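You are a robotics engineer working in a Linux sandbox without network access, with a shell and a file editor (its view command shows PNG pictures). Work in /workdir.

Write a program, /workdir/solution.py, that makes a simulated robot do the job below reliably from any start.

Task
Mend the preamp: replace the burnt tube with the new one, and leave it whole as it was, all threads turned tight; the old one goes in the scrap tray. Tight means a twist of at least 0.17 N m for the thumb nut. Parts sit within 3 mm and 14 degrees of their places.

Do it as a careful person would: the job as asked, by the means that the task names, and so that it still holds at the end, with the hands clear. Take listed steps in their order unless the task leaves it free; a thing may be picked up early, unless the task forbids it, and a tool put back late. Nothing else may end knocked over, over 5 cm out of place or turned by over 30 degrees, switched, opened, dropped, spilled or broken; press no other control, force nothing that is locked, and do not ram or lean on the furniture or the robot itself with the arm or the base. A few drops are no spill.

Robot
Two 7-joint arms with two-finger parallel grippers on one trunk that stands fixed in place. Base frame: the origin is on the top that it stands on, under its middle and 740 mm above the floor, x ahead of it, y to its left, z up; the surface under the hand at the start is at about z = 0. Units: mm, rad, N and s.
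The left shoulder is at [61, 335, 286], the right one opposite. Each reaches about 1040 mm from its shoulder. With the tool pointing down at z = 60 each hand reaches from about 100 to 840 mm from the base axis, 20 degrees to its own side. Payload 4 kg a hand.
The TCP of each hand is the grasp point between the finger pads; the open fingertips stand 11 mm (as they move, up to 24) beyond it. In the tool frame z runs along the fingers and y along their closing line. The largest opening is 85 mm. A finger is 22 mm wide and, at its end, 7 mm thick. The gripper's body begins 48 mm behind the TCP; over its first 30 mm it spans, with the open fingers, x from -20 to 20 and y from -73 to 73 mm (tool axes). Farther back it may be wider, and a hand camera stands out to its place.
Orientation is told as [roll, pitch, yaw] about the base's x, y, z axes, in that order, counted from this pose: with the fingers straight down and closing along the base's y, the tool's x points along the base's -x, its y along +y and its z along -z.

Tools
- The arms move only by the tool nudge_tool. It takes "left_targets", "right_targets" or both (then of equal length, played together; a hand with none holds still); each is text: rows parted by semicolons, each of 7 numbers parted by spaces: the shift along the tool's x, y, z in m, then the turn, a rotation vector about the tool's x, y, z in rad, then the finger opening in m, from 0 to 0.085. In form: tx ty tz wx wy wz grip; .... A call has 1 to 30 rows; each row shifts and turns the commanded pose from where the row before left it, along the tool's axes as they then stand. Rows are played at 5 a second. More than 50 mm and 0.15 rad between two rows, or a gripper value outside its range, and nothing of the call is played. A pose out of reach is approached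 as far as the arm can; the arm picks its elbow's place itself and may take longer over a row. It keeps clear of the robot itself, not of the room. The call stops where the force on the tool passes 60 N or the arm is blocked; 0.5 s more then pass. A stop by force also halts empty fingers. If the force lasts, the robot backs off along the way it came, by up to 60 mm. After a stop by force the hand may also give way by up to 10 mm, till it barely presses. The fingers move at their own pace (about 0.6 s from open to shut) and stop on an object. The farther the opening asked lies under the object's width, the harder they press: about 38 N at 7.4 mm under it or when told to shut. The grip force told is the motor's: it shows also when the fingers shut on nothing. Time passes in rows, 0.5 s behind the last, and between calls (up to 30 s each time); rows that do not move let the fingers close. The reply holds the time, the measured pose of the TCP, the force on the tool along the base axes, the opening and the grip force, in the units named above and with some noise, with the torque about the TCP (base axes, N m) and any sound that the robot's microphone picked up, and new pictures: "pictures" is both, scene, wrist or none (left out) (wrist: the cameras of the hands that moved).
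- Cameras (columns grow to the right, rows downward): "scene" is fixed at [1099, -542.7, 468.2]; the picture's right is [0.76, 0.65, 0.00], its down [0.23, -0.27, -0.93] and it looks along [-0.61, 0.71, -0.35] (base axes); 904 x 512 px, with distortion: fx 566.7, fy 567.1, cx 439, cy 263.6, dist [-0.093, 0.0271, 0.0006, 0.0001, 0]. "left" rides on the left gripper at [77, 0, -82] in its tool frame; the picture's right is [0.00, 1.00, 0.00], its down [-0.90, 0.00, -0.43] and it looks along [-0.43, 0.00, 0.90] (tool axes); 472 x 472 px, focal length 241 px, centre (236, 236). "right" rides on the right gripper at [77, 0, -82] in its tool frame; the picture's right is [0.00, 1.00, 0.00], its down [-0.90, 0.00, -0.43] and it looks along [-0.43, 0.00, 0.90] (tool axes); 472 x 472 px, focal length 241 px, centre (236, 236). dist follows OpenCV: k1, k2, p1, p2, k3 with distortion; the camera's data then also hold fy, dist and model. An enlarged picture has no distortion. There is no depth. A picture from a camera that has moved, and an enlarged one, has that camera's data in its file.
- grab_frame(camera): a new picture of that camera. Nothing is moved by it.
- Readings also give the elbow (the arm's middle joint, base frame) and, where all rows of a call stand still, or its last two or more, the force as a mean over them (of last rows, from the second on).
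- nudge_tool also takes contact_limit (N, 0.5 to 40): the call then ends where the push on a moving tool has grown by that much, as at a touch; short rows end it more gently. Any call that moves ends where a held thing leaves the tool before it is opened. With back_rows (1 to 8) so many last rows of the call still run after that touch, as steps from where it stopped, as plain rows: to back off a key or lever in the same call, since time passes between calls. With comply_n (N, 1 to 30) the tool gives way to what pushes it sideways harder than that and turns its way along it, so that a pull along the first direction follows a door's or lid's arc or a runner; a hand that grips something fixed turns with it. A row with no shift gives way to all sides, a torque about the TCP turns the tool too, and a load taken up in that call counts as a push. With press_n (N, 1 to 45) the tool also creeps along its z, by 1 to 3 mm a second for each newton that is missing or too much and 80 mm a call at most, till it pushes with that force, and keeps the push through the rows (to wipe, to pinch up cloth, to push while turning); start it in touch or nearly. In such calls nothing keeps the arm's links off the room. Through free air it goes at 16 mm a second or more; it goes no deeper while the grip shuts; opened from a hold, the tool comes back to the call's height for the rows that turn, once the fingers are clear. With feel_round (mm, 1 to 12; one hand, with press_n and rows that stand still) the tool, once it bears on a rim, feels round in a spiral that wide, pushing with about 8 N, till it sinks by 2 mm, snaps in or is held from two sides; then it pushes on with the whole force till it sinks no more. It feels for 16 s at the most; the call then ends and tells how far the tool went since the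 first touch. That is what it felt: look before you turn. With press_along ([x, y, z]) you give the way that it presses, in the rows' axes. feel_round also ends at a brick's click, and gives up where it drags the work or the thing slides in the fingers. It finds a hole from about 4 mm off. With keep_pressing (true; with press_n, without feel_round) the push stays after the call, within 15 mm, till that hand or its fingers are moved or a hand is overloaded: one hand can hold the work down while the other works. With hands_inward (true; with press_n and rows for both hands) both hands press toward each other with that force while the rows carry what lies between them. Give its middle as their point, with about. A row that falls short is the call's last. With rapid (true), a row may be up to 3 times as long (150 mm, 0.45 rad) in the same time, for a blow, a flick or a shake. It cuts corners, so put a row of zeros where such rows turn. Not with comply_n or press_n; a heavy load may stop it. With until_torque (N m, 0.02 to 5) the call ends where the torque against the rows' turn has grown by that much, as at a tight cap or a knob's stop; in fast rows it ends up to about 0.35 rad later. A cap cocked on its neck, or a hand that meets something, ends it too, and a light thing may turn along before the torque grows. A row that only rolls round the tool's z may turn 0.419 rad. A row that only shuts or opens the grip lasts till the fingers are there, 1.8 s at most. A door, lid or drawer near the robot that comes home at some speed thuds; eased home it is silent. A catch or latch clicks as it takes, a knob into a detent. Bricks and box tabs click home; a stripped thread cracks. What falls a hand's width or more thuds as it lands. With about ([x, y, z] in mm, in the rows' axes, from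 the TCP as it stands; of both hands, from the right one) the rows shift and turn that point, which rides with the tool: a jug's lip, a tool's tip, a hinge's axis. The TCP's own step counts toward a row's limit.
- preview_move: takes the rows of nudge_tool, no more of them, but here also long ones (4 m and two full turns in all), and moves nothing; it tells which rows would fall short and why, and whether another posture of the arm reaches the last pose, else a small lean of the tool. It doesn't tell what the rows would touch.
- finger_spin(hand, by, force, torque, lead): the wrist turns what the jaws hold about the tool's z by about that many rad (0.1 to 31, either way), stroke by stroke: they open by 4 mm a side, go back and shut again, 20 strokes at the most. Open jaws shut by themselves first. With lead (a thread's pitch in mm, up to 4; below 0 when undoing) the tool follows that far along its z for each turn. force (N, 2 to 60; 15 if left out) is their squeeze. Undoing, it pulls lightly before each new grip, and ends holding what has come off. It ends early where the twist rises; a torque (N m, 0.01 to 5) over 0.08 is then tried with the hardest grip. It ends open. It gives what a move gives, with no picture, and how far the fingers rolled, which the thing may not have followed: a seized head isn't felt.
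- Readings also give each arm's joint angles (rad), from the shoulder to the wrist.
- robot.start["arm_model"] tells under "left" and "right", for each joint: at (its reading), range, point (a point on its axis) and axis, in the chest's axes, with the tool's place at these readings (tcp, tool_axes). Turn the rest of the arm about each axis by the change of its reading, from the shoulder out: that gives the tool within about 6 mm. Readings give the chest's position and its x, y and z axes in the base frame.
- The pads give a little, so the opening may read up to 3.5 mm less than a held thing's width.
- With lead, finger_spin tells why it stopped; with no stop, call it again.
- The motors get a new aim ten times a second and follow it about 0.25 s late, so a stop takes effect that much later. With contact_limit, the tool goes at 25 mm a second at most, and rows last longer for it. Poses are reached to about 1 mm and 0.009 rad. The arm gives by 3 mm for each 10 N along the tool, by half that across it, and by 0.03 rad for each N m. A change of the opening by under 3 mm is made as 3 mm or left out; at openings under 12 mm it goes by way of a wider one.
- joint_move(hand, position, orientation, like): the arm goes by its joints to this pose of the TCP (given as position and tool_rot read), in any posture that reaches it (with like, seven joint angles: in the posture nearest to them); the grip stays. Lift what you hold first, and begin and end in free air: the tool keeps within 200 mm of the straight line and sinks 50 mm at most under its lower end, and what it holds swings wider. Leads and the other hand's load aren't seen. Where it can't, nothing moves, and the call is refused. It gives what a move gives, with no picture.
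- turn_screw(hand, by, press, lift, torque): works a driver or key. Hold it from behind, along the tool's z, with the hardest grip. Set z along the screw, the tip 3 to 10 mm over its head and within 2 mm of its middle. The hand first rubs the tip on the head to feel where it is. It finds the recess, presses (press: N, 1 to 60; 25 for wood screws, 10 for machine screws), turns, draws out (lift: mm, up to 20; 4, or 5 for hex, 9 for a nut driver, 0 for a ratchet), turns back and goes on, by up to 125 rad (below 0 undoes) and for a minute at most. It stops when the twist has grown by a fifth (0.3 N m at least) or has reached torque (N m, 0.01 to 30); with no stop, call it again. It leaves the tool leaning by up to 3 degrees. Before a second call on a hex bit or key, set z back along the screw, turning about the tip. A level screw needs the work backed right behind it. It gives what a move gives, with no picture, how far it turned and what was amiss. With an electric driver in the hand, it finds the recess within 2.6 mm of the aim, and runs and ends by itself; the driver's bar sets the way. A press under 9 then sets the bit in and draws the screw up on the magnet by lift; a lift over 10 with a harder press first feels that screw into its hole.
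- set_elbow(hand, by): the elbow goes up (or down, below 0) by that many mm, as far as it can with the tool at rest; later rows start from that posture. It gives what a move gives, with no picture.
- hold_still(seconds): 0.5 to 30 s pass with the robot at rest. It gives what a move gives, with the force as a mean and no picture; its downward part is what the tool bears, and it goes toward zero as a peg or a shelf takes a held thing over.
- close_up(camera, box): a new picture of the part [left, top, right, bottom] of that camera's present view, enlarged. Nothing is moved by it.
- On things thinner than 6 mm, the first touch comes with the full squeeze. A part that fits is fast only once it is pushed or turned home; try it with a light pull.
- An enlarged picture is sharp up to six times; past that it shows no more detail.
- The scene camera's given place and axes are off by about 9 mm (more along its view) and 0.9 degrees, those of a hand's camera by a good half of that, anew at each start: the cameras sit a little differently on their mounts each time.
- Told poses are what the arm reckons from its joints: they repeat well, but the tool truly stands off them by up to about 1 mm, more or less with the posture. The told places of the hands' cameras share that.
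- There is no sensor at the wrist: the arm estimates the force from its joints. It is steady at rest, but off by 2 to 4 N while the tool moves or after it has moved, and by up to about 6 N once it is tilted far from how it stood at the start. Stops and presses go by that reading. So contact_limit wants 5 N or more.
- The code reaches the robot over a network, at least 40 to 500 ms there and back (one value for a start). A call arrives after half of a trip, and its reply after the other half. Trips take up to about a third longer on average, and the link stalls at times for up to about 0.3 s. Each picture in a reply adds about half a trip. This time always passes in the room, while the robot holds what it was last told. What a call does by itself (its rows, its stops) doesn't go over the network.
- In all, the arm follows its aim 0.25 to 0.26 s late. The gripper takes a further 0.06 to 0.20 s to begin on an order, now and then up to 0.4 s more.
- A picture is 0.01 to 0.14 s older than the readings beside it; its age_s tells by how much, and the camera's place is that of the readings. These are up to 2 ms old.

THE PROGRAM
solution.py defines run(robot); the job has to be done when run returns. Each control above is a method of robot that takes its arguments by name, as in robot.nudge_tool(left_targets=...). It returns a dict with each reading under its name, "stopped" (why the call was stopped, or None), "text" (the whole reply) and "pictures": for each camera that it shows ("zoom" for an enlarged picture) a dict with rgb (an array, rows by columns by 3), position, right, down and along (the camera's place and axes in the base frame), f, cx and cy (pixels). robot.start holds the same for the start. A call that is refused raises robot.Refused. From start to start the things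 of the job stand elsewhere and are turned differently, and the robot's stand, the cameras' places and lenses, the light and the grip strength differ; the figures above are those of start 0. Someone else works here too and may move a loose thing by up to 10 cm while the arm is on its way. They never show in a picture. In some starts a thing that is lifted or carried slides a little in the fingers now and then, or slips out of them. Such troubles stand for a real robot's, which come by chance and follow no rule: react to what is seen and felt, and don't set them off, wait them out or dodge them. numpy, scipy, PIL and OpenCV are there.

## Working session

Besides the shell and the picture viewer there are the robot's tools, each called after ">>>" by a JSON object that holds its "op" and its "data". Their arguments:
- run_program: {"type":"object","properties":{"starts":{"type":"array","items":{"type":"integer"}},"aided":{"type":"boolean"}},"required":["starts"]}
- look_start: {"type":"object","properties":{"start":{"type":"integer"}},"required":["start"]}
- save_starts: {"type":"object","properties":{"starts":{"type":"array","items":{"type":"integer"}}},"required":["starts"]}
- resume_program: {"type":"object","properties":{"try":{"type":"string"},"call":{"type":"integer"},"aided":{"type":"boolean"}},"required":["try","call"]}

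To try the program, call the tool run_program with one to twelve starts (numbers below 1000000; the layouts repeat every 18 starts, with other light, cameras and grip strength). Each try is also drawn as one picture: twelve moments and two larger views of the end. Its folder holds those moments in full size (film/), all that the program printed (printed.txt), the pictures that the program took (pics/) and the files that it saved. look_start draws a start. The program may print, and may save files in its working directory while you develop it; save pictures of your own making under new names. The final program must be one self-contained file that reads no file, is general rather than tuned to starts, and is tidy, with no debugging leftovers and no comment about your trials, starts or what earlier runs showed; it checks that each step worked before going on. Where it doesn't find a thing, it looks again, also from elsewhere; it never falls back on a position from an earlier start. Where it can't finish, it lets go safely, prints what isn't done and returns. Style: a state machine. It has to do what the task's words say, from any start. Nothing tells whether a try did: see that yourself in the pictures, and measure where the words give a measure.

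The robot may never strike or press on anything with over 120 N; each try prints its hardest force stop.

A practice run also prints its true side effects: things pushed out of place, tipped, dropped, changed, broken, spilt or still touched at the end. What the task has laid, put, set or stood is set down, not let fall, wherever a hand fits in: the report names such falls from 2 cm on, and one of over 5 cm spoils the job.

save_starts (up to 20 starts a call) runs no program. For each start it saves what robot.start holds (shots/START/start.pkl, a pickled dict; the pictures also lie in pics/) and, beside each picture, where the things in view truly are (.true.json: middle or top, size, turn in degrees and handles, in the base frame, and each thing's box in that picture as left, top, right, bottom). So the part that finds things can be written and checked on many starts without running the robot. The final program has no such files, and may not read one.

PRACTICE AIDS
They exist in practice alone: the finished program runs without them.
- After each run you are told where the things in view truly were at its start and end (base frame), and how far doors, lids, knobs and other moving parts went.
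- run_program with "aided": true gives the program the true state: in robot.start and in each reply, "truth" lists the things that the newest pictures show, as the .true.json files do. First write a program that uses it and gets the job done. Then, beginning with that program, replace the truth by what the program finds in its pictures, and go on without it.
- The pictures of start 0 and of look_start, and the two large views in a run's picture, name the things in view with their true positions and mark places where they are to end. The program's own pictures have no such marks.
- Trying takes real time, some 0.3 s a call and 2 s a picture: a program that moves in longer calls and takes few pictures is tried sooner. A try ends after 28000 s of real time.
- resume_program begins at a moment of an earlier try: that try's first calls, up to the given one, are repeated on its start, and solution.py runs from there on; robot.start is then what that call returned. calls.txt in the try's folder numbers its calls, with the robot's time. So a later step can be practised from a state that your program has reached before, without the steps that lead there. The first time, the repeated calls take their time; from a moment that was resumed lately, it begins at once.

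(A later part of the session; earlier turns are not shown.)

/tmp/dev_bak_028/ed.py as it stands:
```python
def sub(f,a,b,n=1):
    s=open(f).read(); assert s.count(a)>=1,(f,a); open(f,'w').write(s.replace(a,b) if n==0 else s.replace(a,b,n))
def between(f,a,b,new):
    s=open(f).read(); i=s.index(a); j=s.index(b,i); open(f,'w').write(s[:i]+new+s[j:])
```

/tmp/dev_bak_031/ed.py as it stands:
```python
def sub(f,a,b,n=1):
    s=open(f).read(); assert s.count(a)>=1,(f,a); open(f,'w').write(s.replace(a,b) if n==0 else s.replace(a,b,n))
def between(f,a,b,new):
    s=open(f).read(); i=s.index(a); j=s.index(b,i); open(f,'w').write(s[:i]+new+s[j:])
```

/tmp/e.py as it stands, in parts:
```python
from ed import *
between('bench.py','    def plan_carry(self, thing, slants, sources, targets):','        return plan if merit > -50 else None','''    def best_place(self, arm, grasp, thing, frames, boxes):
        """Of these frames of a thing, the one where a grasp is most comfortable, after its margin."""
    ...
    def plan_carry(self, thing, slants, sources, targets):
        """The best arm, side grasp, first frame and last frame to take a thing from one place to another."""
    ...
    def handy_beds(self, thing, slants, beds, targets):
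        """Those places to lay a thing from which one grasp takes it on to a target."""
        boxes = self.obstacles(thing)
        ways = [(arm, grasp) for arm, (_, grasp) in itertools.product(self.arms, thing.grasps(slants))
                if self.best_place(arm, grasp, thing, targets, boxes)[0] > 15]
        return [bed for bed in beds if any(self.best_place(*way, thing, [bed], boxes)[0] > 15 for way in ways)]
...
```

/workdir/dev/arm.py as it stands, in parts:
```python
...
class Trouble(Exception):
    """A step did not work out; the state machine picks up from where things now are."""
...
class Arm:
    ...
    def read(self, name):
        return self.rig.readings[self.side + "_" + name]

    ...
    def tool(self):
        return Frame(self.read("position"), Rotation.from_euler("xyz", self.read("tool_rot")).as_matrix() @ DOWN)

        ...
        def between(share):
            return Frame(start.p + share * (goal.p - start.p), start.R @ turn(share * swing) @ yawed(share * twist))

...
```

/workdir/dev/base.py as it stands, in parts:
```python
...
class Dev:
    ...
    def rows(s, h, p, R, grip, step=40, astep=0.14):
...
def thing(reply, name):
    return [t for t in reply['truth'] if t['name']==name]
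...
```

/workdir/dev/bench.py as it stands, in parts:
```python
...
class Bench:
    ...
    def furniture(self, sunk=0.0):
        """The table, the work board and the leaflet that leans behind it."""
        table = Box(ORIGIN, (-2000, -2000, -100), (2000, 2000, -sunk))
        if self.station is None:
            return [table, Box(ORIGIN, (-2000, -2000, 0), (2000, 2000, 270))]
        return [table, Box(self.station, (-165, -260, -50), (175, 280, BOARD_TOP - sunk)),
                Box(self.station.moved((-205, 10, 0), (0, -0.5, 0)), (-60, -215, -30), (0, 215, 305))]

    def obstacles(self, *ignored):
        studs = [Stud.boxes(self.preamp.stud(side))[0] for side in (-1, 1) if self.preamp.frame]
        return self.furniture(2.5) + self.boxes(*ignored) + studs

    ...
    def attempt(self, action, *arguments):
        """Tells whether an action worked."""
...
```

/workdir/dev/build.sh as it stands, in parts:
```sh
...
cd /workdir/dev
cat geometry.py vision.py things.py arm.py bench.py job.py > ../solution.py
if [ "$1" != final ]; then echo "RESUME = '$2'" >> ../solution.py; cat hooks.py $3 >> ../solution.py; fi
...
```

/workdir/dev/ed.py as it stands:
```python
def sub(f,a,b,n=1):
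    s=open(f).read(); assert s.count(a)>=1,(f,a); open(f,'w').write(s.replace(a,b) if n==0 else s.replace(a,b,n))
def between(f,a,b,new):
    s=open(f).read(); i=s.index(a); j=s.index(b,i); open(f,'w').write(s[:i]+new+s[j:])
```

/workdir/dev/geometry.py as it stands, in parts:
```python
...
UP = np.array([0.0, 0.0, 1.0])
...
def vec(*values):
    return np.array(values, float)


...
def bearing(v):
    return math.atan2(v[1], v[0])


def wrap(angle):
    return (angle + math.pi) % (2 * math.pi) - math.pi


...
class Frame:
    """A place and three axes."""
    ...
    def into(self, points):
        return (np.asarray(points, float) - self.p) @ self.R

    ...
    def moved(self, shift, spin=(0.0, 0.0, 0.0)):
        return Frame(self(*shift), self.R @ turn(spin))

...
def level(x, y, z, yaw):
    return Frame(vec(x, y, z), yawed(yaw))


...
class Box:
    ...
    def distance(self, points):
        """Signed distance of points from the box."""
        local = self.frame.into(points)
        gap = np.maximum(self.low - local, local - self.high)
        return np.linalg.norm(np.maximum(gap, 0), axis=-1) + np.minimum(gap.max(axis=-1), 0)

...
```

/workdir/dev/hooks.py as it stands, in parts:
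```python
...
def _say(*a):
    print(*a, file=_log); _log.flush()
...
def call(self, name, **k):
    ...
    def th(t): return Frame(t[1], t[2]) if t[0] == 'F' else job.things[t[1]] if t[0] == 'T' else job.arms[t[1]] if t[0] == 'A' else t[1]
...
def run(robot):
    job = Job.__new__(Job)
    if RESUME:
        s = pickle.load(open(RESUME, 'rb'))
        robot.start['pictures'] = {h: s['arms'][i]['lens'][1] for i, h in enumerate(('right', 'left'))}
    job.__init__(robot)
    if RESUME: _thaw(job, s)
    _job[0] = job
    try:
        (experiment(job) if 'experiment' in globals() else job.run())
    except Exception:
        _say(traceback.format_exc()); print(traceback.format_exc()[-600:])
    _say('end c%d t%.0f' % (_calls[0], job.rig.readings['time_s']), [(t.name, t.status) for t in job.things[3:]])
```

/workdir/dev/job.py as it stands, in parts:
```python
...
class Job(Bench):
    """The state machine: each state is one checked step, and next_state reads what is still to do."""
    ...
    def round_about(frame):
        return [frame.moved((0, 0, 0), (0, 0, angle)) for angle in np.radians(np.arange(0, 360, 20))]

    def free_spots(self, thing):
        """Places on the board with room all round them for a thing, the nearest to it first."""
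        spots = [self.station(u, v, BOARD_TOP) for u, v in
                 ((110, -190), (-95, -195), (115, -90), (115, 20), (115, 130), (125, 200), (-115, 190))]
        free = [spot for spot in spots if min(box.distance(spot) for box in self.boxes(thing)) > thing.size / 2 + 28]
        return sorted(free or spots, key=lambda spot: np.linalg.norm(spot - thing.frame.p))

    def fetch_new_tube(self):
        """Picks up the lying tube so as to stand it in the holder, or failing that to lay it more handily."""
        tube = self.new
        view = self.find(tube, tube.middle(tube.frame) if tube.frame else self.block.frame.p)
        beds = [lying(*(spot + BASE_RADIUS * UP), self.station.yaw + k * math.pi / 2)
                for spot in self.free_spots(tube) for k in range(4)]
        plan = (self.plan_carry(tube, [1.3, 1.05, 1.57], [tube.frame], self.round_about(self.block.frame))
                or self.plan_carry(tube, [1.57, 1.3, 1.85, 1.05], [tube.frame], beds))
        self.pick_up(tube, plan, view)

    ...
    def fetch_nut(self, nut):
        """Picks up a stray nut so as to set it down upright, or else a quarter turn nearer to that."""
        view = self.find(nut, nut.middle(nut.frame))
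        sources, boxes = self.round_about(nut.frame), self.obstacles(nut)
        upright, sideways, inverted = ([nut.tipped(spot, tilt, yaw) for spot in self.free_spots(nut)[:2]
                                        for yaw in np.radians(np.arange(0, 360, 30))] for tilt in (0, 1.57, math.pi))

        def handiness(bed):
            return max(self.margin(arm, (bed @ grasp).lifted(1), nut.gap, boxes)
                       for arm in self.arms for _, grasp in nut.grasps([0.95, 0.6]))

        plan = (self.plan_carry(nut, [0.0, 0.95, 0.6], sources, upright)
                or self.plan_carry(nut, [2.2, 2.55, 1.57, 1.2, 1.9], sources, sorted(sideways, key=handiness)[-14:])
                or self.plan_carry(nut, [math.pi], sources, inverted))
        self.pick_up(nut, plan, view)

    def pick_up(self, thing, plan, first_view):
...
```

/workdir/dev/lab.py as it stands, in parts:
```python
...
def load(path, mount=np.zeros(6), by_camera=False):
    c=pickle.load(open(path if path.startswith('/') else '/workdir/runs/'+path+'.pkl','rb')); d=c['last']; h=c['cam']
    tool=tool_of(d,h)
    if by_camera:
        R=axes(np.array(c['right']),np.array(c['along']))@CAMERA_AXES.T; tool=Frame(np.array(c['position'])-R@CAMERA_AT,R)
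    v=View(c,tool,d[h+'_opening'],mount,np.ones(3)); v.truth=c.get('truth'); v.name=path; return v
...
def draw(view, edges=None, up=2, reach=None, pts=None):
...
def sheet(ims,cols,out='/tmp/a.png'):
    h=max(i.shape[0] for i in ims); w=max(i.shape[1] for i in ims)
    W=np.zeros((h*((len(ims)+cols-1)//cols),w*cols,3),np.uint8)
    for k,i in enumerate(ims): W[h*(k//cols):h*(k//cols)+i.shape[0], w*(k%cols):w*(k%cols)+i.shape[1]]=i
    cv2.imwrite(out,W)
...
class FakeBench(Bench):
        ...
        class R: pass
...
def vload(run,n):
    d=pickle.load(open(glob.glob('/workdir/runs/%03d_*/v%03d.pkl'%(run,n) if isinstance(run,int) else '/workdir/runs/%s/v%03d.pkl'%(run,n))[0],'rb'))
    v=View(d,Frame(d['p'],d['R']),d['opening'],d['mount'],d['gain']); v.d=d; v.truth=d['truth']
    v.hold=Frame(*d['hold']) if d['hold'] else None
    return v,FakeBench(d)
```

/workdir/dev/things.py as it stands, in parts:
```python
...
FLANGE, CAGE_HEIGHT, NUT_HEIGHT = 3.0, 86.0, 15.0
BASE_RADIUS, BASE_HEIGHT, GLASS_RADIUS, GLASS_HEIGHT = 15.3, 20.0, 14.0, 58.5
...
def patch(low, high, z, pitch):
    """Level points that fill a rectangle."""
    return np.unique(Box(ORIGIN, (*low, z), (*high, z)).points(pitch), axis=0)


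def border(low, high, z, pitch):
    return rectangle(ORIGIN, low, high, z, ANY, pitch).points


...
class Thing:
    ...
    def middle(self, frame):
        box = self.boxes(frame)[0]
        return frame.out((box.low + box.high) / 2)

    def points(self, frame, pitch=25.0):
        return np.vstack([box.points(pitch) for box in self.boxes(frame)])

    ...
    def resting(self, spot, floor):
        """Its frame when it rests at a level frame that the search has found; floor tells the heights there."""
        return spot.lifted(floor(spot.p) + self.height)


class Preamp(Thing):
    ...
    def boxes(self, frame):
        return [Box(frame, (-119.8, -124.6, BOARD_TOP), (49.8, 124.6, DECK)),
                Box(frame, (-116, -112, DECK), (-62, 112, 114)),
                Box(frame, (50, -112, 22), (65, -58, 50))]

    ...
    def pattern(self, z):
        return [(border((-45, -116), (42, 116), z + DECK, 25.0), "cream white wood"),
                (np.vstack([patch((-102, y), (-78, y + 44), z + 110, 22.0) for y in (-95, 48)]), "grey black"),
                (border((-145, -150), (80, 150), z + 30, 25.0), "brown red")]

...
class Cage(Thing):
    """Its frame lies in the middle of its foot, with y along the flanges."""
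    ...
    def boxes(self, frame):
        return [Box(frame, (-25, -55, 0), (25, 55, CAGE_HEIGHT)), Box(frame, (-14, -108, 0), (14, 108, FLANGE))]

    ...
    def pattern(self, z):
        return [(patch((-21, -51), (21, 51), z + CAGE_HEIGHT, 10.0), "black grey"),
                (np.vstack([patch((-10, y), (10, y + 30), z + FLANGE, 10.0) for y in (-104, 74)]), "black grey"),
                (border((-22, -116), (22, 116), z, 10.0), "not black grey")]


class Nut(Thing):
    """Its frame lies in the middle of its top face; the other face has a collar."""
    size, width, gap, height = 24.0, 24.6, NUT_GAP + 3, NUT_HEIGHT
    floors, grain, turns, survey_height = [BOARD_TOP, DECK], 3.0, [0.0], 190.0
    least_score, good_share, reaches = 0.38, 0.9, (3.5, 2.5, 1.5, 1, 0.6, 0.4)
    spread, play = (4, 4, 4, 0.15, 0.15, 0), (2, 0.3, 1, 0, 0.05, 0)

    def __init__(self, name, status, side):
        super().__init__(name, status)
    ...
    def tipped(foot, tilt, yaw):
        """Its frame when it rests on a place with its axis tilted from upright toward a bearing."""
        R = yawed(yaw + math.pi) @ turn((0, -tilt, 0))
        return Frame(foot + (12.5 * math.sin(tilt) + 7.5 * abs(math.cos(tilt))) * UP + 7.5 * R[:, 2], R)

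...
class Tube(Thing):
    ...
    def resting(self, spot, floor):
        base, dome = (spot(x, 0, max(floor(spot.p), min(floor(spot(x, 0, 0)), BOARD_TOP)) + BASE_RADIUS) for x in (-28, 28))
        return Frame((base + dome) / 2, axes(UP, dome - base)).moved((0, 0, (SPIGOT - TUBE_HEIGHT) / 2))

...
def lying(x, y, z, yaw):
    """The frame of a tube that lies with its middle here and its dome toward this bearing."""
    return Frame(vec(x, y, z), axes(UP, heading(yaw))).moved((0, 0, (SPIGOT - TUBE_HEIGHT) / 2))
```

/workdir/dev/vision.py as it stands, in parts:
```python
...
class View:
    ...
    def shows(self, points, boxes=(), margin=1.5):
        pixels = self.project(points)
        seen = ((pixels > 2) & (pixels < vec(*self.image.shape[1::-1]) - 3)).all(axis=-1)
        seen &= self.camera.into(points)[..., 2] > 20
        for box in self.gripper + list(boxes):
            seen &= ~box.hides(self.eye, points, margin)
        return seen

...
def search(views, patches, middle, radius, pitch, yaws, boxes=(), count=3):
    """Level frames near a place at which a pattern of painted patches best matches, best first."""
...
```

```bash
cd /workdir/dev; mkdir -p /workdir/bak; cp -r /workdir/dev /workdir/bak/dev_0530; cat >> /tmp/e.py <<'E'
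sub('bench.py','        return plan if merit > -50 else None','')
s=open('bench.py').read().rstrip()+'\n'; open('bench.py','w').write(s)
between('job.py','        beds = [lying(*(spot + BASE_RADIUS * UP)','        self.pick_up(tube, plan, view)','''        slants, holder = [1.3, 1.05, 1.57], self.round_about(self.block.frame)
        beds = [lying(*(spot + BASE_RADIUS * UP), self.station.yaw + k * math.pi / 2)
                for spot in self.free_spots(tube) for k in range(4)]
        plan = (self.plan_carry(tube, slants, [tube.frame], holder)
                or self.plan_carry(tube, [1.57, 1.3, 1.85, 1.05], [tube.frame],
                                   self.handy_beds(tube, slants[:2], beds, holder)))
''')
between('job.py','        sources, boxes = self.round_about(nut.frame), self.obstacles(nut)','        self.pick_up(nut, plan, view)','''        sources, slants = self.round_about(nut.frame), [0.0, 0.95, 0.6]
        upright, sideways, inverted = ([nut.tipped(spot, tilt, yaw) for spot in self.free_spots(nut)[:2]
                                        for yaw in np.radians(np.arange(0, 360, 30))] for tilt in (0, 1.57, math.pi))
        plan = (self.plan_carry(nut, slants, sources, upright)
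                or self.plan_carry(nut, [2.2, 2.55, 1.57, 1.2, 1.9], sources,
                                   self.handy_beds(nut, slants[1:], sideways, upright))
                or self.plan_carry(nut, [math.pi], sources, inverted))
''')
E
PYTHONPATH=. python3 /tmp/e.py; cat > /tmp/t.py <<'E'
exec(open('/workdir/dev/lab.py').read())
for run,n in [('040_start74',9),('040_start77',9),('040_start83',9),('040_start71',9),('040_start66',9),('040_start69',9)]:
    v,b=vload(run,n); t=b.new
    holder=Job.round_about(b.block.frame)
    beds=[lying(*(spot + BASE_RADIUS * UP), b.station.yaw + k * math.pi / 2) for spot in Job.free_spots(b,t) for k in range(4)]
    t0=time.time(); H=b.handy_beds(t,[1.3,1.05],beds,holder); t1=time.time()
    print(run,b.station.p,round(b.station.yaw,2),len(beds),len(H),round(t1-t0,1),[(b.station.into(t.middle(h))[:2].round().tolist(),round(math.degrees(wrap(bearing(h.R[:,2])-b.station.yaw)))) for h in H])
    p=b.plan_carry(t,[1.57,1.3,1.85,1.05],[t.frame],H); print(time.time()-t1, p and (p[0].side,p[1].p,b.station.into(t.middle(p[3])),p[3].R[:,2]))
    nut=b.nuts[0]; nut.frame=level(*b.station(90,-150,24),0)
    up,side,inv=([nut.tipped(spot, tilt, yaw) for spot in Job.free_spots(b,nut)[:2] for yaw in np.radians(np.arange(0, 360, 30))] for tilt in (0, 1.57, math.pi))
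    print('nut',len(b.handy_beds(nut,[0.95,0.6],side,up)))
E
python3 /tmp/t.py
```

```text
040_start74 [555.77   9.13   0.  ] -0.01 20 15 0.7 [([-89.0, -195.0], 0), ([-101.0, -195.0], -180), ([-95.0, -201.0], -90), ([116.0, -190.0], 0), ([110.0, -184.0], 90), ([104.0, -190.0], -180), ([110.0, -196.0], -90), ([115.0, 26.0], 90), ([115.0, 14.0], -90), ([115.0, 136.0], 90), ([109.0, 130.0], -180), ([115.0, 124.0], -90), ([125.0, 206.0], 90), ([119.0, 200.0], -180), ([125.0, 194.0], -90)]
0.177170991897583 ('right', array([11.01,  0.  ,  8.01]), array([-101. , -195. ,   24.3]), array([-1.  ,  0.01,  0.  ]))
nut 8
040_start77 [456.03  45.89   0.  ] 0.78 20 16 0.7 [([110.0, -184.0], 90), ([104.0, -190.0], 180), ([110.0, -196.0], -90), ([-89.0, -195.0], 0), ([-101.0, -195.0], 180), ([-95.0, -201.0], -90), ([121.0, 20.0], 0), ([115.0, 26.0], 90), ([115.0, 14.0], -90), ([121.0, 130.0], 0), ([115.0, 136.0], 90), ([109.0, 130.0], 180), ([115.0, 124.0], -90), ([131.0, 200.0], 0), ([119.0, 200.0], 180), ([125.0, 194.0], -90)]
0.7277731895446777 ('right', array([13.09,  0.  , 11.63]), array([ -89. , -195. ,   24.3]), array([0.71, 0.71, 0.  ]))
nut 8
040_start83 [456.05  45.74   0.  ] 0.79 16 12 0.7 [([-89.0, -195.0], 0), ([-101.0, -195.0], 180), ([-95.0, -201.0], -90), ([110.0, -184.0], 90), ([104.0, -190.0], 180), ([110.0, -196.0], -90), ([121.0, 20.0], 0), ([115.0, 26.0], 90), ([115.0, 14.0], -90), ([-109.0, 190.0], 0), ([-115.0, 196.0], 90), ([-121.0, 190.0], 180)]
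0.6980063915252686 ('right', array([13.12,  0.  , 16.24]), array([-101. , -195. ,   24.3]), array([-0.7 , -0.71,  0.  ]))
nut 8
040_start71 [456.09  46.46   0.  ] 0.78 16 12 0.6 [([110.0, -184.0], 90), ([104.0, -190.0], 180), ([110.0, -196.0], -90), ([-89.0, -195.0], 0), ([-101.0, -195.0], 180), ([-95.0, -201.0], -90), ([121.0, 20.0], 0), ([115.0, 26.0], 90), ([115.0, 14.0], -90), ([-109.0, 190.0], 0), ([-115.0, 196.0], 90), ([-121.0, 190.0], 180)]
0.5736813545227051 ('right', array([11.01,  0.  , 40.01]), array([ -89. , -195. ,   24.3]), array([0.71, 0.7 , 0.  ]))
nut 8
040_start66 [505.02  60.49   0.  ] -0.0 20 15 0.6 [([-89.0, -195.0], 0), ([-101.0, -195.0], -180), ([-95.0, -201.0], -90), ([116.0, -190.0], 0), ([110.0, -184.0], 90), ([104.0, -190.0], -180), ([110.0, -196.0], -90), ([115.0, 26.0], 90), ([115.0, 14.0], -90), ([115.0, 136.0], 90), ([109.0, 130.0], -180), ([115.0, 124.0], -90), ([125.0, 206.0], 90), ([119.0, 200.0], -180), ([125.0, 194.0], -90)]
0.27559518814086914 ('left', array([13.36,  0.  , 41.66]), array([ 110. , -184. ,   24.3]), array([0., 1., 0.]))
nut 11
040_start69 [505.47  10.14   0.  ] 0.01 16 12 0.6 [([116.0, -190.0], 0), ([110.0, -184.0], 90), ([104.0, -190.0], 180), ([110.0, -196.0], -90), ([-89.0, -195.0], 0), ([-101.0, -195.0], 180), ([-95.0, -201.0], -90), ([115.0, 26.0], 90), ([115.0, 14.0], -90), ([-109.0, 190.0], 0), ([-115.0, 196.0], 90), ([-121.0, 190.0], 180)]
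0.7703220844268799 ('right', array([11.01,  0.  , 34.01]), array([ 116. , -190. ,   24.3]), array([1.  , 0.01, 0.  ]))
nut 10
```

```bash
cd /workdir/dev; cat > t19.py <<'E'
exec(open('/workdir/dev/lab.py').read())
import random
cases=[]
for p in sorted(glob.glob('/workdir/runs/0[34][01]_*/v*.pkl')):
    d=pickle.load(open(p,'rb'))
    c=d['things'].get('cage')
    if abs(d['f']-241)<25 and d['p'][2]>200 and d['hold'] is None and d['mount'].any():
        run,n=p.split('/')[-2],int(p[-7:-4])
        if run=='040_start72' and n>40 and n<58: f=level(695,43,9,math.radians(4)); st='parked'
        elif c and c[2] in('parked','fitted') and not(run=='040_start72' and n==40): f=Frame(c[0],c[1]); st=c[2]
        else: continue
        v,b=vload(run,n)
        if v.shows(np.vstack([f(0,-100,0),f(0,100,0),f(0,0,86)])).all(): cases.append((run,n,f.p,f.yaw,st))
print(len(cases),collections.Counter(c[4] for c in cases))
pickle.dump(cases,open('/tmp/cage_cases.pkl','wb'))
E
python3 t19.py
```

```text
88 Counter({'parked': 70, 'fitted': 18})
```

```bash
cd /workdir/dev; cat > t20.py <<'E'
exec(open('/workdir/dev/lab.py').read())
cases=pickle.load(open('/tmp/cage_cases.pkl','rb'))
def flange(z): return (np.vstack([patch((-10, y), (10, y + 30), z + FLANGE, 10.0) for y in (-104, 74)]), "black grey")
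def around(z,lo=85):
    P=border((-23, -117), (23, 117), z, 7.0); return (P[abs(P[:,1])>lo], "not black grey")
def top(z,names): return (patch((-21, -51), (21, 51), z + CAGE_HEIGHT, 10.0), names)
def mid(z,names,h=43): return (patch((-21, -51), (21, 51), z + h, 10.0), names)
def wall(z,names,h=43): return (border((-23, -53), (23, 53), z + h, 10.0), names)
V={'old':Cage.pattern,
   'fl':lambda s,z:[flange(z),around(z)],
   'fl+top':lambda s,z:[flange(z),around(z),top(z,'black grey brown')],
   'fl+wall':lambda s,z:[flange(z),around(z),wall(z,'black grey')],
   'fl2+wall':lambda s,z:[flange(z),flange(z),around(z),wall(z,'black grey')],
}
res={k:[] for k in V}
for run,n,p,yaw,st in cases[::2]:
    v,b=vload(run,n); th=b.cage; th.frame=None; th.least_score=-1
    for k,pat in V.items():
        Cage.pattern=pat
        others=b.boxes(th); found=[]
        for floor in th.floors:
            for spot,score in search([v],th.pattern(floor),p+vec(30,-40,0),240,th.grain,th.turns,others+b.furniture()[2:],6):
                frame=th.resting(spot,b.floor)
                inside = th.middle(frame) + 0.6 * (th.points(frame, 6.0) - th.middle(frame))
                if abs(b.floor(spot.p)-floor)<20 and b.station.into(spot.p)[0]<215 and (st=='fitted' or all(box.distance(inside).min() > -1 for box in others)): found.append((score,frame))
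        found.sort(key=lambda e:-e[0])
        ok=[np.linalg.norm(f.p-p)<14 and abs(math.sin(f.yaw-yaw))<0.16 for _,f in found]
        res[k].append((ok.index(True) if any(ok) else 9, found[ok.index(True)][0] if any(ok) else 0, max([s for (s,_),o in zip(found,ok) if not o] or [0]),st=='fitted'))
for k,r in res.items():
    r=np.array(r,float)
    for fit_ in (0,1):
        q=r[r[:,3]==fit_]
        print(k,fit_,'ranks',dict(collections.Counter(q[:,0].astype(int).tolist())),'true',np.percentile(q[:,1],[0,10,50,90]),'false',np.percentile(q[:,2],[10,50,90,100]))
E
time python3 t20.py
```

```text
old 0 ranks {0: 33, 9: 1} true [0.   0.41 0.55 0.62] false [0.22 0.25 0.29 0.41]
old 1 ranks {9: 9, 0: 1} true [0.   0.   0.   0.04] false [0.3  0.4  0.54 0.56]
fl 0 ranks {9: 5, 0: 29} true [0.   0.   0.82 0.88] false [0.39 0.42 0.72 0.8 ]
fl 1 ranks {9: 10} true [0. 0. 0. 0.] false [0.43 0.6  0.64 0.65]
fl+top 0 ranks {9: 5, 0: 29} true [0.   0.   0.86 0.9 ] false [0.3  0.44 0.8  0.84]
fl+top 1 ranks {9: 9, 1: 1} true [0.   0.   0.   0.04] false [0.47 0.51 0.61 0.62]
fl+wall 0 ranks {9: 8, 0: 26} true [0.   0.   0.64 0.83] false [0.2  0.29 0.6  0.66]
fl+wall 1 ranks {9: 9, 0: 1} true [0.   0.   0.   0.04] false [0.42 0.54 0.62 0.63]
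fl2+wall 0 ranks {9: 9, 0: 25} true [0.   0.   0.72 0.86] false [0.26 0.34 0.67 0.72]
fl2+wall 1 ranks {9: 9, 0: 1} true [0.   0.   0.   0.04] false [0.51 0.63 0.71 0.72]
real	1m22.826s
user	1m21.931s
sys	0m0.882s
```

```bash
cd /workdir/dev; python3 - <<'E'
from ed import *
between('t20.py',"V={'old'","res={k","""V={'old':Cage.pattern,
   'a':lambda s,z:[flange(z),around(z),top(z,'black grey')],
   'b':lambda s,z:[flange(z),around(z,100),top(z,'black grey')],
   'c':lambda s,z:[flange(z),around(z,100),top(z,'black grey'),top(z,'black grey brown')],
   'd':lambda s,z:[flange(z),around(z,100),top(z,'black grey'),flange(z),around(z,100)],
}
""")
sub('t20.py','cases[::2]',"[c for c in cases if c[4]=='parked']")
sub('t20.py','for fit_ in (0,1):','for fit_ in (0,):')
E
time python3 t20.py
```

```text
old 0 ranks {0: 69, 9: 1} true [0.   0.44 0.54 0.61] false [0.22 0.25 0.29 0.41]
a 0 ranks {0: 61, 9: 9} true [0.   0.   0.72 0.81] false [0.19 0.28 0.57 0.66]
b 0 ranks {0: 61, 9: 9} true [0.   0.   0.76 0.86] false [0.19 0.32 0.58 0.67]
c 0 ranks {0: 61, 9: 9} true [0.   0.   0.81 0.89] false [0.17 0.25 0.67 0.74]
d 0 ranks {9: 12, 0: 58} true [0.   0.   0.8  0.89] false [0.25 0.39 0.66 0.73]
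real	2m44.028s
user	2m42.132s
sys	0m1.330s
```

```bash
cd /workdir/dev; python3 - <<'E'
from ed import *
between('t20.py',"V={'old'","res={k","""V={'c':lambda s,z:[flange(z),around(z,100),top(z,'black grey'),top(z,'black grey brown')],
}
""")
sub('t20.py',"        res[k].append(","        if not any(ok) or run=='040_start72': print(run,n,ok[:1],v.tool.p,[(round(s,2),f.p-p,round(wrap(f.yaw-yaw),2)) for s,f in found[:2]]); ims.append(draw(v,up=1,pts=np.array([p,p+86*UP])))\n        res[k].append(")
sub('t20.py',"res={k","ims=[]\nres={k")
s=open('t20.py').read()+"sheet([cv2.resize(i,(330,330)) for i in ims[:15]],5)\n"; open('t20.py','w').write(s)
E
time python3 t20.py
```

```text
030_start36 27 [np.False_] [556.1   9.7 230.5] [(0.67, array([ 0.  , 14.  ,  0.06]), 0.01), (0.25, array([90.  , 92.  , -8.94]), 1.32)]
030_start42 26 [np.False_] [553.5  60.4 229.2] [(0.71, array([ 0.  , 14.  , -0.17]), -0.0), (0.24, array([90.  , 86.  , -9.17]), 1.31)]
030_start43 24 [np.False_] [554.4 109.2 229.5] [(0.73, array([ 0.  , 14.  ,  0.42]), 0.01), (0.25, array([90.  , 86.  , -8.58]), 1.31)]
031_start54 26 [np.False_] [554.4   9.9 230.4] [(0.71, array([ 0.  , 14.  ,  0.06]), 0.0), (0.25, array([84.  , 68.  , -8.94]), 1.05)]
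031_start57 26 [np.False_] [556.8  10.1 230.8] [(0.71, array([ 0.  , 26.  , -0.07]), 0.01), (0.4, array([ -6.  , -52.  ,  -0.07]), 0.14)]
031_start61 26 [np.False_] [553.5 109.6 230.4] [(0.71, array([ 0.  , 14.  , -0.26]), -0.01), (0.25, array([84.  , 86.  , -9.26]), 1.3)]
040_start68 37 [np.False_] [554.4   9.5 229.3] [(0.66, array([ 0.  , 14.  , -0.52]), -0.0), (0.25, array([90.  , 92.  , -9.52]), 1.31)]
040_start72 26 [np.False_] [553.7   8.3 230.3] [(0.67, array([ 0. , 14. ,  0.3]), 0.0), (0.24, array([90. , 86. , -8.7]), 1.31)]
040_start72 29 [True] [559.4 215.4 259.5] [(0.84, array([ 0. , -4. ,  0.3]), 0.0), (0.26, array([ 72. , -34. ,  -8.7]), 2.23)]
040_start72 32 [True] [554.4 224.  259.2] [(0.83, array([ 0. , -4. ,  0.3]), 0.0), (0.25, array([ 84. , -64. ,  -8.7]), 1.83)]
040_start72 41 [True] [668.6 109.1 260. ] [(0.59, array([ 6., -4., -0.]), 0.06), (0.24, array([  0., -82.,  -0.]), 2.81)]
040_start72 42 [True] [634.2  25.7 256.7] [(0.64, array([ 0.,  2., -0.]), 0.06), (0.22, array([-30., -70.,  -0.]), 2.42)]
040_start72 51 [True] [668.3 109.5 260.4] [(0.58, array([ 6., -4., -0.]), 0.06), (0.23, array([  0., -76.,  -0.]), 2.81)]
040_start72 52 [True] [634.   26.3 257.8] [(0.63, array([ 0.,  2., -0.]), 0.06), (0.22, array([-24., -76.,  -0.]), 2.42)]
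040_start75 26 [np.False_] [553.5  10.9 230.3] [(0.74, array([ 0.  , 14.  ,  0.15]), 0.01), (0.25, array([90.  , 98.  , -8.85]), 1.44)]
c 0 ranks {0: 61, 9: 9} true [0.   0.   0.81 0.89] false [0.17 0.25 0.67 0.74]
real	0m37.556s
user	0m37.184s
sys	0m0.324s
```

View /tmp/a.png

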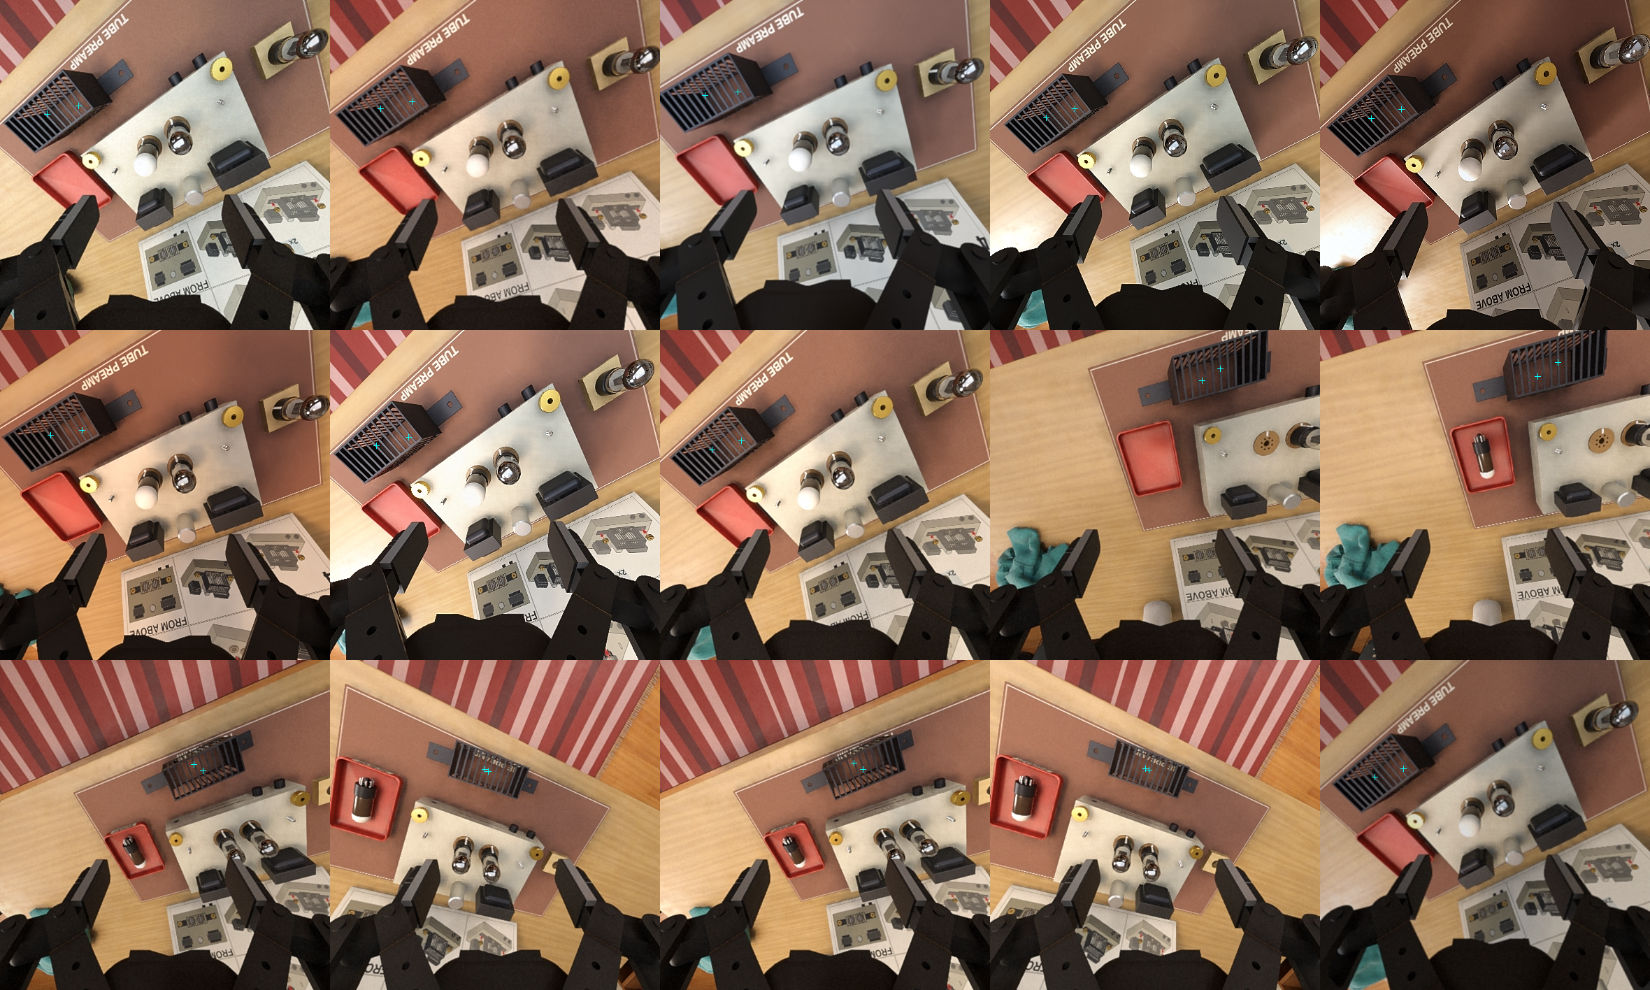

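```bash
cd /workdir/dev; python3 - <<'E'
from ed import *
between('things.py',"        return [(patch((-21, -51), (21, 51), z + CAGE_HEIGHT","class Nut(Thing)",'''        grille, around = patch((-21, -51), (21, 51), z + CAGE_HEIGHT, 10.0), border((-23, -117), (23, 117), z, 7.0)
        return [(grille, "black grey"), (grille, "black grey brown"), (around[abs(around[:, 1]) > 100], "not black grey"),
                (np.vstack([patch((-10, y), (10, y + 30), z + FLANGE, 10.0) for y in (-104, 74)]), "black grey")]


''')
E
cat build.sh; head -5 ../runs/040_start72/calls.txt | cut -c1-200; grep -n "take_cage\|pull_old\|take_new\|scrap_old\|plug_new\|fit_cage\|take_nut" ../runs/040_start{66,67,68,69,70,77}/log.txt | grep -v "fit[0-9]" | sed 's/.*040_//; s/log.txt:[0-9]*://' | tr '\n' ';'
```

```text
#!/bin/bash
# build.sh final | build.sh dev [resume.pkl] [experiment.py]
cd /workdir/dev
cat geometry.py vision.py things.py arm.py bench.py job.py > ../solution.py
if [ "$1" != final ]; then echo "RESUME = '$2'" >> ../solution.py; cat hooks.py $3 >> ../solution.py; fi
python3 -m py_compile ../solution.py && rm -rf ../__pycache__
1 1.1 s nudge_tool
2 8.4 s joint_move
3 9.7 s nudge_tool
4 10.8 s nudge_tool
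5 18.2 s joint_move
start66/c121 t427 take_cage;start66/c136 t453 pull_old_tube;start66/c145 t474 scrap_old_tube left;start66/c157 t497 take_new_tube;start66/c169 t526 plug_new_tube right;start66/c181 t548 take_cage;start66/c190 t566 fit_cage left;start66/c201 t585 take_nut right thumb nut;start66/c275 t829 take_nut left thumb nut;start67/c121 t416 take_cage;start67/c138 t443 pull_old_tube;start67/c146 t462 scrap_old_tube left;start67/c159 t484 take_new_tube;start67/c177 t524 plug_new_tube right;start67/c187 t544 take_cage;start67/c197 t563 fit_cage left;start67/c212 t586 take_nut right thumb nut;start67/c285 t820 take_nut left thumb nut;start68/c156 t493 take_cage;start68/c171 t518 pull_old_tube;start68/c181 t543 scrap_old_tube right;start68/c205 t598 take_new_tube;start68/c217 t628 plug_new_tube right;start68/c227 t649 take_cage;start68/c236 t666 fit_cage left;start68/c251 t688 take_nut right thumb nut;start68/c325 t915 take_nut left thumb nut;start69/c115 t413 take_cage;start69/c131 t444 pull_old_tube;start69/c140 t464 scrap_old_tube left;start69/c152 t484 take_new_tube;start69/c167 t516 plug_new_tube right;start69/c181 t541 take_cage;start69/c190 t558 fit_cage left;start69/c204 t578 take_nut right thumb nut;start69/c283 t814 take_nut left thumb nut;start70/c115 t439 take_cage;start70/c131 t470 pull_old_tube;start70/c141 t494 scrap_old_tube left;start70/c154 t521 take_new_tube;start70/c167 t556 plug_new_tube right;start70/c177 t582 take_cage;start70/c186 t602 fit_cage left;start70/c197 t625 take_nut right thumb nut;start70/c278 t900 take_nut left thumb nut;start77/c114 t406 take_cage;start77/c133 t440 pull_old_tube;start77/c143 t458 scrap_old_tube left;start77/c166 t510 take_new_tube;start77/c184 t544 plug_new_tube right;start77/c194 t561 take_cage;start77/c203 t578 fit_cage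 left;start77/c214 t595 take_nut right thumb nut;start77/c268 t789 take_nut left thumb nut;
```

```bash
cd /workdir/dev; python3 - <<'E'
from ed import *
sub('hooks.py',"""    job = Job.__new__(Job)
    if RESUME:""","""    global RESUME
    job = Job.__new__(Job)
    for (r_, c_), f_ in globals().get('CASES', {}).items():
        t_ = [float(l.split()[1]) for l in open('/workdir/runs/%s/calls.txt' % r_) if l.split()[0] == str(c_)][0]
        if abs(t_ - robot.start['time_s']) < 0.11:
            RESUME = '/workdir/runs/%s/s%04d.pkl' % (r_, c_); globals()['experiment'] = f_
    if RESUME:""")
E
cat > faults.py <<'E'

def until(job, *names):
    nxt = Job.next_state
    armed = [False]
    def f(self):
        s = nxt(self)
        if s and s[0].__name__ in names and _fired[0]: 
            _say('reached', s[0].__name__); raise KeyboardInterrupt
        return s
    Job.next_state = f
    try: job.run()
    except KeyboardInterrupt:
        for a in job.arms: job.attempt(job.fly, a, a.home)
_fired = [False]
def slip_when(thing, cond):
    """open the fingers for a moment at the first row where cond(load frame, frame at seize) holds"""
    play = Arm.play
    st = {}
    def f(self, rows, **o):
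        if self.load is thing and not _fired[0]:
            pose = self.tool; st.setdefault('first', pose @ self.hold)
            for i, r in enumerate(rows):
                v = [float(x) for x in r.split()]
                pose = pose.moved(1000 * np.array(v[:3]), v[3:6])
                if cond(pose @ self.hold, st['first']):
                    _fired[0] = True
                    z = '0 0 0 0 0 0 %.4f'
                    self.rig.call('nudge_tool', **{self.side + '_targets': '; '.join(rows[:i + 1][:26] + [z % ((thing.width + 12) / 1000)] * 3)})
                    _say('   FAULT at', (pose @ self.hold).p)
                    play(self, [z % (self.grip / 1000)] * 2)
                    self.aim = self.tool
                    raise Trouble('fault: still held')
        return play(self, rows, **o)
    Arm.play = f
def slipper(name, cond, *ends):
    def go(job):
        slip_when(getattr(job, name) if name[:3] != 'nut' else job.nuts[int(name[3])], cond); until(job, *ends)
    return go
up = lambda h: (lambda f, f0: f.p[2] - f0.p[2] > h)
away = lambda d: (lambda f, f0: np.hypot(*(f.p - f0.p)[:2]) > d)
E
cat > c1.py <<'E'
CASES = {('040_start66', 121): slipper('cage', up(36), 'pull_old_tube'),
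         ('040_start67', 121): slipper('cage', up(55), 'pull_old_tube'),
         ('040_start69', 115): slipper('cage', up(80), 'pull_old_tube'),
         ('040_start70', 177): slipper('cage', up(40), 'take_nut')}
E
./build.sh dev "" "faults.py c1.py"
```

```text
(no output)
```

>>> {"op": "resume_program", "data": {"try": "040_start66", "call": 121}}

```text
start 66: the program ran to its end; ended at 808 s after 155 calls; force stops 0; side effects: none; picture: runs/041_start66/film.png
truly, at the start (base frame, mm): tube cage middle [505.0, 60.0, 106.0], turned 90.0 degrees; tube middle [505.0, 35.0, 96.0], turned 90.0 degrees; tube middle [454.0, -102.0, 24.0], turned -58.0 degrees; thumb nut middle [505.0, -34.0, 73.0], turned 90.0 degrees; thumb nut middle [505.0, 154.0, 73.0], turned 90.0 degrees; burnt tube middle [505.0, 85.0, 96.0], turned 90.0 degrees; scrap tray top [510.0, 275.0, 13.0], turned 90.0 degrees; preamp leaflet middle [200.0, 69.0, 133.0], turned 90.0 degrees; tube preamp middle [477.0, 60.0, 61.0], turned 90.0 degrees
truly, at the end (base frame, mm): tube cage middle [505.0, 60.0, 106.0], turned 90.0 degrees; tube middle [505.0, 35.0, 96.0], turned 90.0 degrees; tube middle [508.0, -139.0, 54.0], turned -178.0 degrees; thumb nut middle [539.0, -49.0, 71.0], turned -18.0 degrees; thumb nut middle [540.0, 170.0, 71.0], turned -16.0 degrees; burnt tube middle [505.0, 85.0, 96.0], turned 90.0 degrees; scrap tray top [510.0, 275.0, 13.0], turned 90.0 degrees; scrap tray middle [510.0, 275.0, 20.0], turned 90.0 degrees; teal band shirt middle [301.0, 631.0, 35.0], its own corners (two of the hem, then the upper outer ends) [[241.0, 607.0, 1.0], [292.0, 654.0, 1.0], [407.0, 620.0, 1.0], [326.0, 592.0, 1.0]], the middle of its top edge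 [317.0, 610.0, 77.0], 17% lying open
take_cage: the cage has left the fingers
refind_cage: the left hand did not get to its pose: it fell short
hover: the left hand did not get to its pose: it fell short
refind_cage: the cage is nowhere to be seen
hover: the left hand did not get to its pose: it fell short
refind_cage: the cage is nowhere to be seen
hover: the left hand did not get to its pose: it fell short
refind_cage: the cage is nowhere to be seen
hover: the left hand did not get to its pose: it fell short
refind_cage: the cage is nowhere to be seen
Not done: the burnt tube is plugged, not scrapped; the new tube is standing, not plugged; the cage is lost, not fitted; the right thumb nut is parked, not tight; the left thumb nut is parked, not tight.
```

>>> {"op": "resume_program", "data": {"try": "040_start67", "call": 121}}

```text
start 67: the program ran to its end; ended at 809 s after 175 calls; force stops 0; side effects: none; picture: runs/042_start67/film.png
truly, at the start (base frame, mm): tube cage middle [505.0, 60.0, 106.0], turned 90.0 degrees; tube middle [505.0, 35.0, 96.0], turned 90.0 degrees; tube middle [414.0, -157.0, 24.0], turned -33.0 degrees; thumb nut middle [505.0, -34.0, 73.0], turned 90.0 degrees; thumb nut middle [505.0, 154.0, 73.0], turned 90.0 degrees; burnt tube middle [505.0, 85.0, 96.0], turned 90.0 degrees; scrap tray top [510.0, 275.0, 13.0], turned 90.0 degrees; preamp leaflet middle [200.0, 69.0, 133.0], turned 90.0 degrees; tube preamp middle [477.0, 60.0, 61.0], turned 90.0 degrees; scrap tray middle [510.0, 275.0, 20.0], turned 90.0 degrees; brown work board middle [510.0, 70.0, 13.0], turned 90.0 degrees
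truly, at the end (base frame, mm): tube cage middle [504.0, 55.0, 115.0], turned 91.0 degrees; tube middle [505.0, 35.0, 96.0], turned 90.0 degrees; tube middle [511.0, -138.0, 54.0], turned -135.0 degrees; thumb nut middle [540.0, -50.0, 71.0], turned -15.0 degrees; thumb nut middle [538.0, 170.0, 71.0], turned -11.0 degrees; burnt tube middle [505.0, 85.0, 96.0], turned 90.0 degrees; scrap tray top [510.0, 275.0, 13.0], turned 90.0 degrees; scrap tray middle [510.0, 275.0, 20.0], turned 90.0 degrees; teal band shirt middle [301.0, 631.0, 35.0], its own corners (two of the hem, then the upper outer ends) [[241.0, 607.0, 1.0], [292.0, 654.0, 1.0], [407.0, 620.0, 1.0], [326.0, 592.0, 1.0]], the middle of its top edge [317.0, 610.0, 77.0], 17% lying open
take_cage: the cage has left the fingers
hover: the left hand did not get to its pose: it fell short
refind_cage: the cage is nowhere to be seen
hover: the left hand did not get to its pose: it fell short
refind_cage: the cage is nowhere to be seen
hover: the left hand did not get to its pose: it fell short
refind_cage: the cage is nowhere to be seen
hover: the left hand did not get to its pose: it fell short
refind_cage: the cage is nowhere to be seen
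hover: the left hand did not get to its pose: it fell short
refind_cage: the cage is nowhere to be seen
Not done: the burnt tube is plugged, not scrapped; the new tube is standing, not plugged; the cage is lost, not fitted; the right thumb nut is parked, not tight; the left thumb nut is parked, not tight.
```

>>> {"op": "resume_program", "data": {"try": "040_start69", "call": 115}}

```text
start 69: the program ran to its end; ended at 901 s after 216 calls; force stops 0; side effects: none; picture: runs/043_start69/film.png
truly, at the start (base frame, mm): tube cage middle [505.0, 10.0, 106.0], turned 90.0 degrees; tube middle [505.0, -15.0, 96.0], turned 90.0 degrees; tube middle [554.0, -276.0, 19.0], turned -85.0 degrees; thumb nut middle [505.0, -84.0, 73.0], turned 90.0 degrees; thumb nut middle [505.0, 104.0, 73.0], turned 90.0 degrees; burnt tube middle [505.0, 35.0, 96.0], turned 90.0 degrees; scrap tray top [510.0, 225.0, 13.0], turned 90.0 degrees; tube preamp middle [477.0, 10.0, 61.0], turned 90.0 degrees; scrap tray middle [510.0, 225.0, 20.0], turned 90.0 degrees; preamp leaflet middle [200.0, 20.0, 133.0], turned 90.0 degrees; brown work board middle [510.0, 20.0, 13.0], turned 90.0 degrees
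truly, at the end (base frame, mm): tube cage middle [503.0, 14.0, 115.0], turned 88.0 degrees; tube middle [505.0, -15.0, 96.0], turned 90.0 degrees; tube middle [512.0, -189.0, 54.0], turned -76.0 degrees; thumb nut middle [541.0, -100.0, 71.0], turned 55.0 degrees; thumb nut middle [540.0, 120.0, 71.0], turned 49.0 degrees; burnt tube middle [505.0, 35.0, 96.0], turned 90.0 degrees; scrap tray top [510.0, 225.0, 13.0], turned 90.0 degrees; teal band shirt middle [301.0, 581.0, 35.0], its own corners (two of the hem, then the upper outer ends) [[241.0, 557.0, 1.0], [291.0, 604.0, 1.0], [407.0, 571.0, 1.0], [325.0, 542.0, 1.0]], the middle of its top edge [317.0, 560.0, 77.0], 17% lying open; scrap tray middle [510.0, 225.0, 20.0], turned 90.0 degrees
park_cage: the cage has left the fingers
refind_cage: the left hand did not get to its pose: it fell short
hover: there is no free way for the right hand
refind_cage: the cage is nowhere to be seen
refind_cage: the cage is nowhere to be seen
refind_cage: the cage is nowhere to be seen
hover: there is no free way for the right hand
refind_cage: the cage is nowhere to be seen
Not done: the burnt tube is plugged, not scrapped; the new tube is standing, not plugged; the cage is lost, not fitted; the right thumb nut is parked, not tight; the left thumb nut is parked, not tight.
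```

>>> {"op": "resume_program", "data": {"try": "040_start70", "call": 177}}

```text
start 70: the program ran to its end; ended at 669 s after 41 calls; force stops 0; side effects: none; picture: runs/044_start70/film.png
truly, at the start (base frame, mm): tube cage middle [555.0, 10.0, 106.0], turned 90.0 degrees; tube middle [555.0, -15.0, 96.0], turned 90.0 degrees; tube middle [473.0, -225.0, 24.0], turned 49.0 degrees; thumb nut middle [555.0, -84.0, 73.0], turned 90.0 degrees; thumb nut middle [555.0, 104.0, 73.0], turned 90.0 degrees; burnt tube middle [555.0, 35.0, 96.0], turned 90.0 degrees; scrap tray top [552.0, 202.0, 13.0], turned -87.0 degrees; scrap tray middle [552.0, 202.0, 20.0], turned -87.0 degrees; preamp leaflet middle [250.0, 20.0, 133.0], turned 90.0 degrees; tube preamp middle [527.0, 10.0, 61.0], turned 90.0 degrees; brown work board middle [560.0, 20.0, 13.0], turned 90.0 degrees
truly, at the end (base frame, mm): tube cage middle [555.0, 11.0, 106.0], turned 90.0 degrees; tube middle [555.0, -15.0, 96.0], turned 90.0 degrees; tube middle [555.0, 35.0, 96.0], turned 91.0 degrees; thumb nut middle [591.0, -99.0, 71.0], turned -16.0 degrees; thumb nut middle [591.0, 119.0, 71.0], turned -86.0 degrees; burnt tube middle [550.0, 201.0, 28.0], turned -84.0 degrees; scrap tray top [552.0, 202.0, 13.0], turned -87.0 degrees; teal band shirt middle [351.0, 581.0, 35.0], its own corners (two of the hem, then the upper outer ends) [[291.0, 557.0, 1.0], [341.0, 604.0, 1.0], [457.0, 571.0, 1.0], [375.0, 542.0, 1.0]], the middle of its top edge [367.0, 560.0, 77.0], 17% lying open; scrap tray middle [552.0, 202.0, 20.0], turned -87.0 degrees
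fit_cage: the cage has left the fingers
refind_cage: the left hand did not get to its pose: it fell short
```

```bash
cd /workdir/dev; for r in 041_start66 042_start67 043_start69 044_start70; do head -12 ../runs/$r/log.txt; done; cat > /tmp/t.py <<'E'
exec(open('/workdir/dev/lab.py').read())
ims=[]
for run,ns in (('041_start66',(2,3,4,5)),('042_start67',(2,3,4,5)),('043_start69',(3,4,5,6))):
  for n in ns:
    v,b=vload(run,n)
    im=cv2.resize(draw(v,up=1),(400,400)); cv2.putText(im,str(n),(4,20),0,0.7,(0,255,255),2); ims.append(im)
sheet(ims,4)
E
python3 /tmp/t.py
```

```text
c121 t427 take_cage
   fit001 v001 take_cage:cage 1.00 [-0.91 -0.47  0.2 ]
   FAULT at [504.2  59.4 106.5]
   !! c130 the cage has left the fingers
c130 t444 refind_cage cage
   !! c131 the left hand did not get to its pose: it fell short
c131 t445 refind_cage cage
   !! c142 the left hand did not get to its pose: it fell short
   !! c166 the cage is nowhere to be seen
c166 t534 refind_cage cage
   !! c177 the left hand did not get to its pose: it fell short
   !! c202 the cage is nowhere to be seen
c121 t416 take_cage
   fit001 v001 take_cage:cage 0.99 [-0.43 -0.21  0.23]
   FAULT at [504.2  59.5 126.9]
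   !! c131 the cage has left the fingers
c131 t433 refind_cage cage
   !! c144 the left hand did not get to its pose: it fell short
   !! c168 the cage is nowhere to be seen
c168 t522 refind_cage cage
   !! c176 the left hand did not get to its pose: it fell short
   !! c199 the cage is nowhere to be seen
c199 t592 refind_cage cage
   !! c207 the left hand did not get to its pose: it fell short
c115 t413 take_cage
   fit001 v001 take_cage:cage 0.98 [-2.24 -0.39 -0.69]
   fit002 v002 see_load:cage 0.93 [-0.1  0.   0.3] [-0.1  0.   0.2] 
c129 t437 park_cage left
   FAULT at [503.7   9.9 146.6]
   !! c131 the cage has left the fingers
c131 t440 refind_cage cage
   !! c132 the left hand did not get to its pose: it fell short
c132 t442 refind_cage cage
   fit003 v004 recognise:cage 0.16 [-3.1 -1.4 -0. ] [ 0.   0.  -1.2] 
   fit004 v008 recognise:cage 0.19 [-0.3  0.7 -0. ] [0.  0.  0.6] 
   fit005 v011 recognise:cage 0.17 [-1.3 -3.7  0. ] [0.  0.  0.3] 
c177 t582 take_cage
   fit001 v001 take_cage:cage 1.00 [-0.29  0.31  0.03]
   fit002 v002 see_load:cage 0.99 [ 0.1 -0.   0.1] [0.  0.1 0. ] 
c186 t602 fit_cage left
   FAULT at [669.1 108.8  62.3]
   !! c188 the cage has left the fingers
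c188 t606 refind_cage cage
   !! c189 the left hand did not get to its pose: it fell short
c189 t608 refind_cage cage
   fit003 v004 recognise:cage 0.93 [0.7 4.8 0. ] [ 0.  0. -1.] 
c194 t618 take_cage
   fit004 v005 take_cage:cage 1.00 [ 0.26 -0.66 -0.  ]
```

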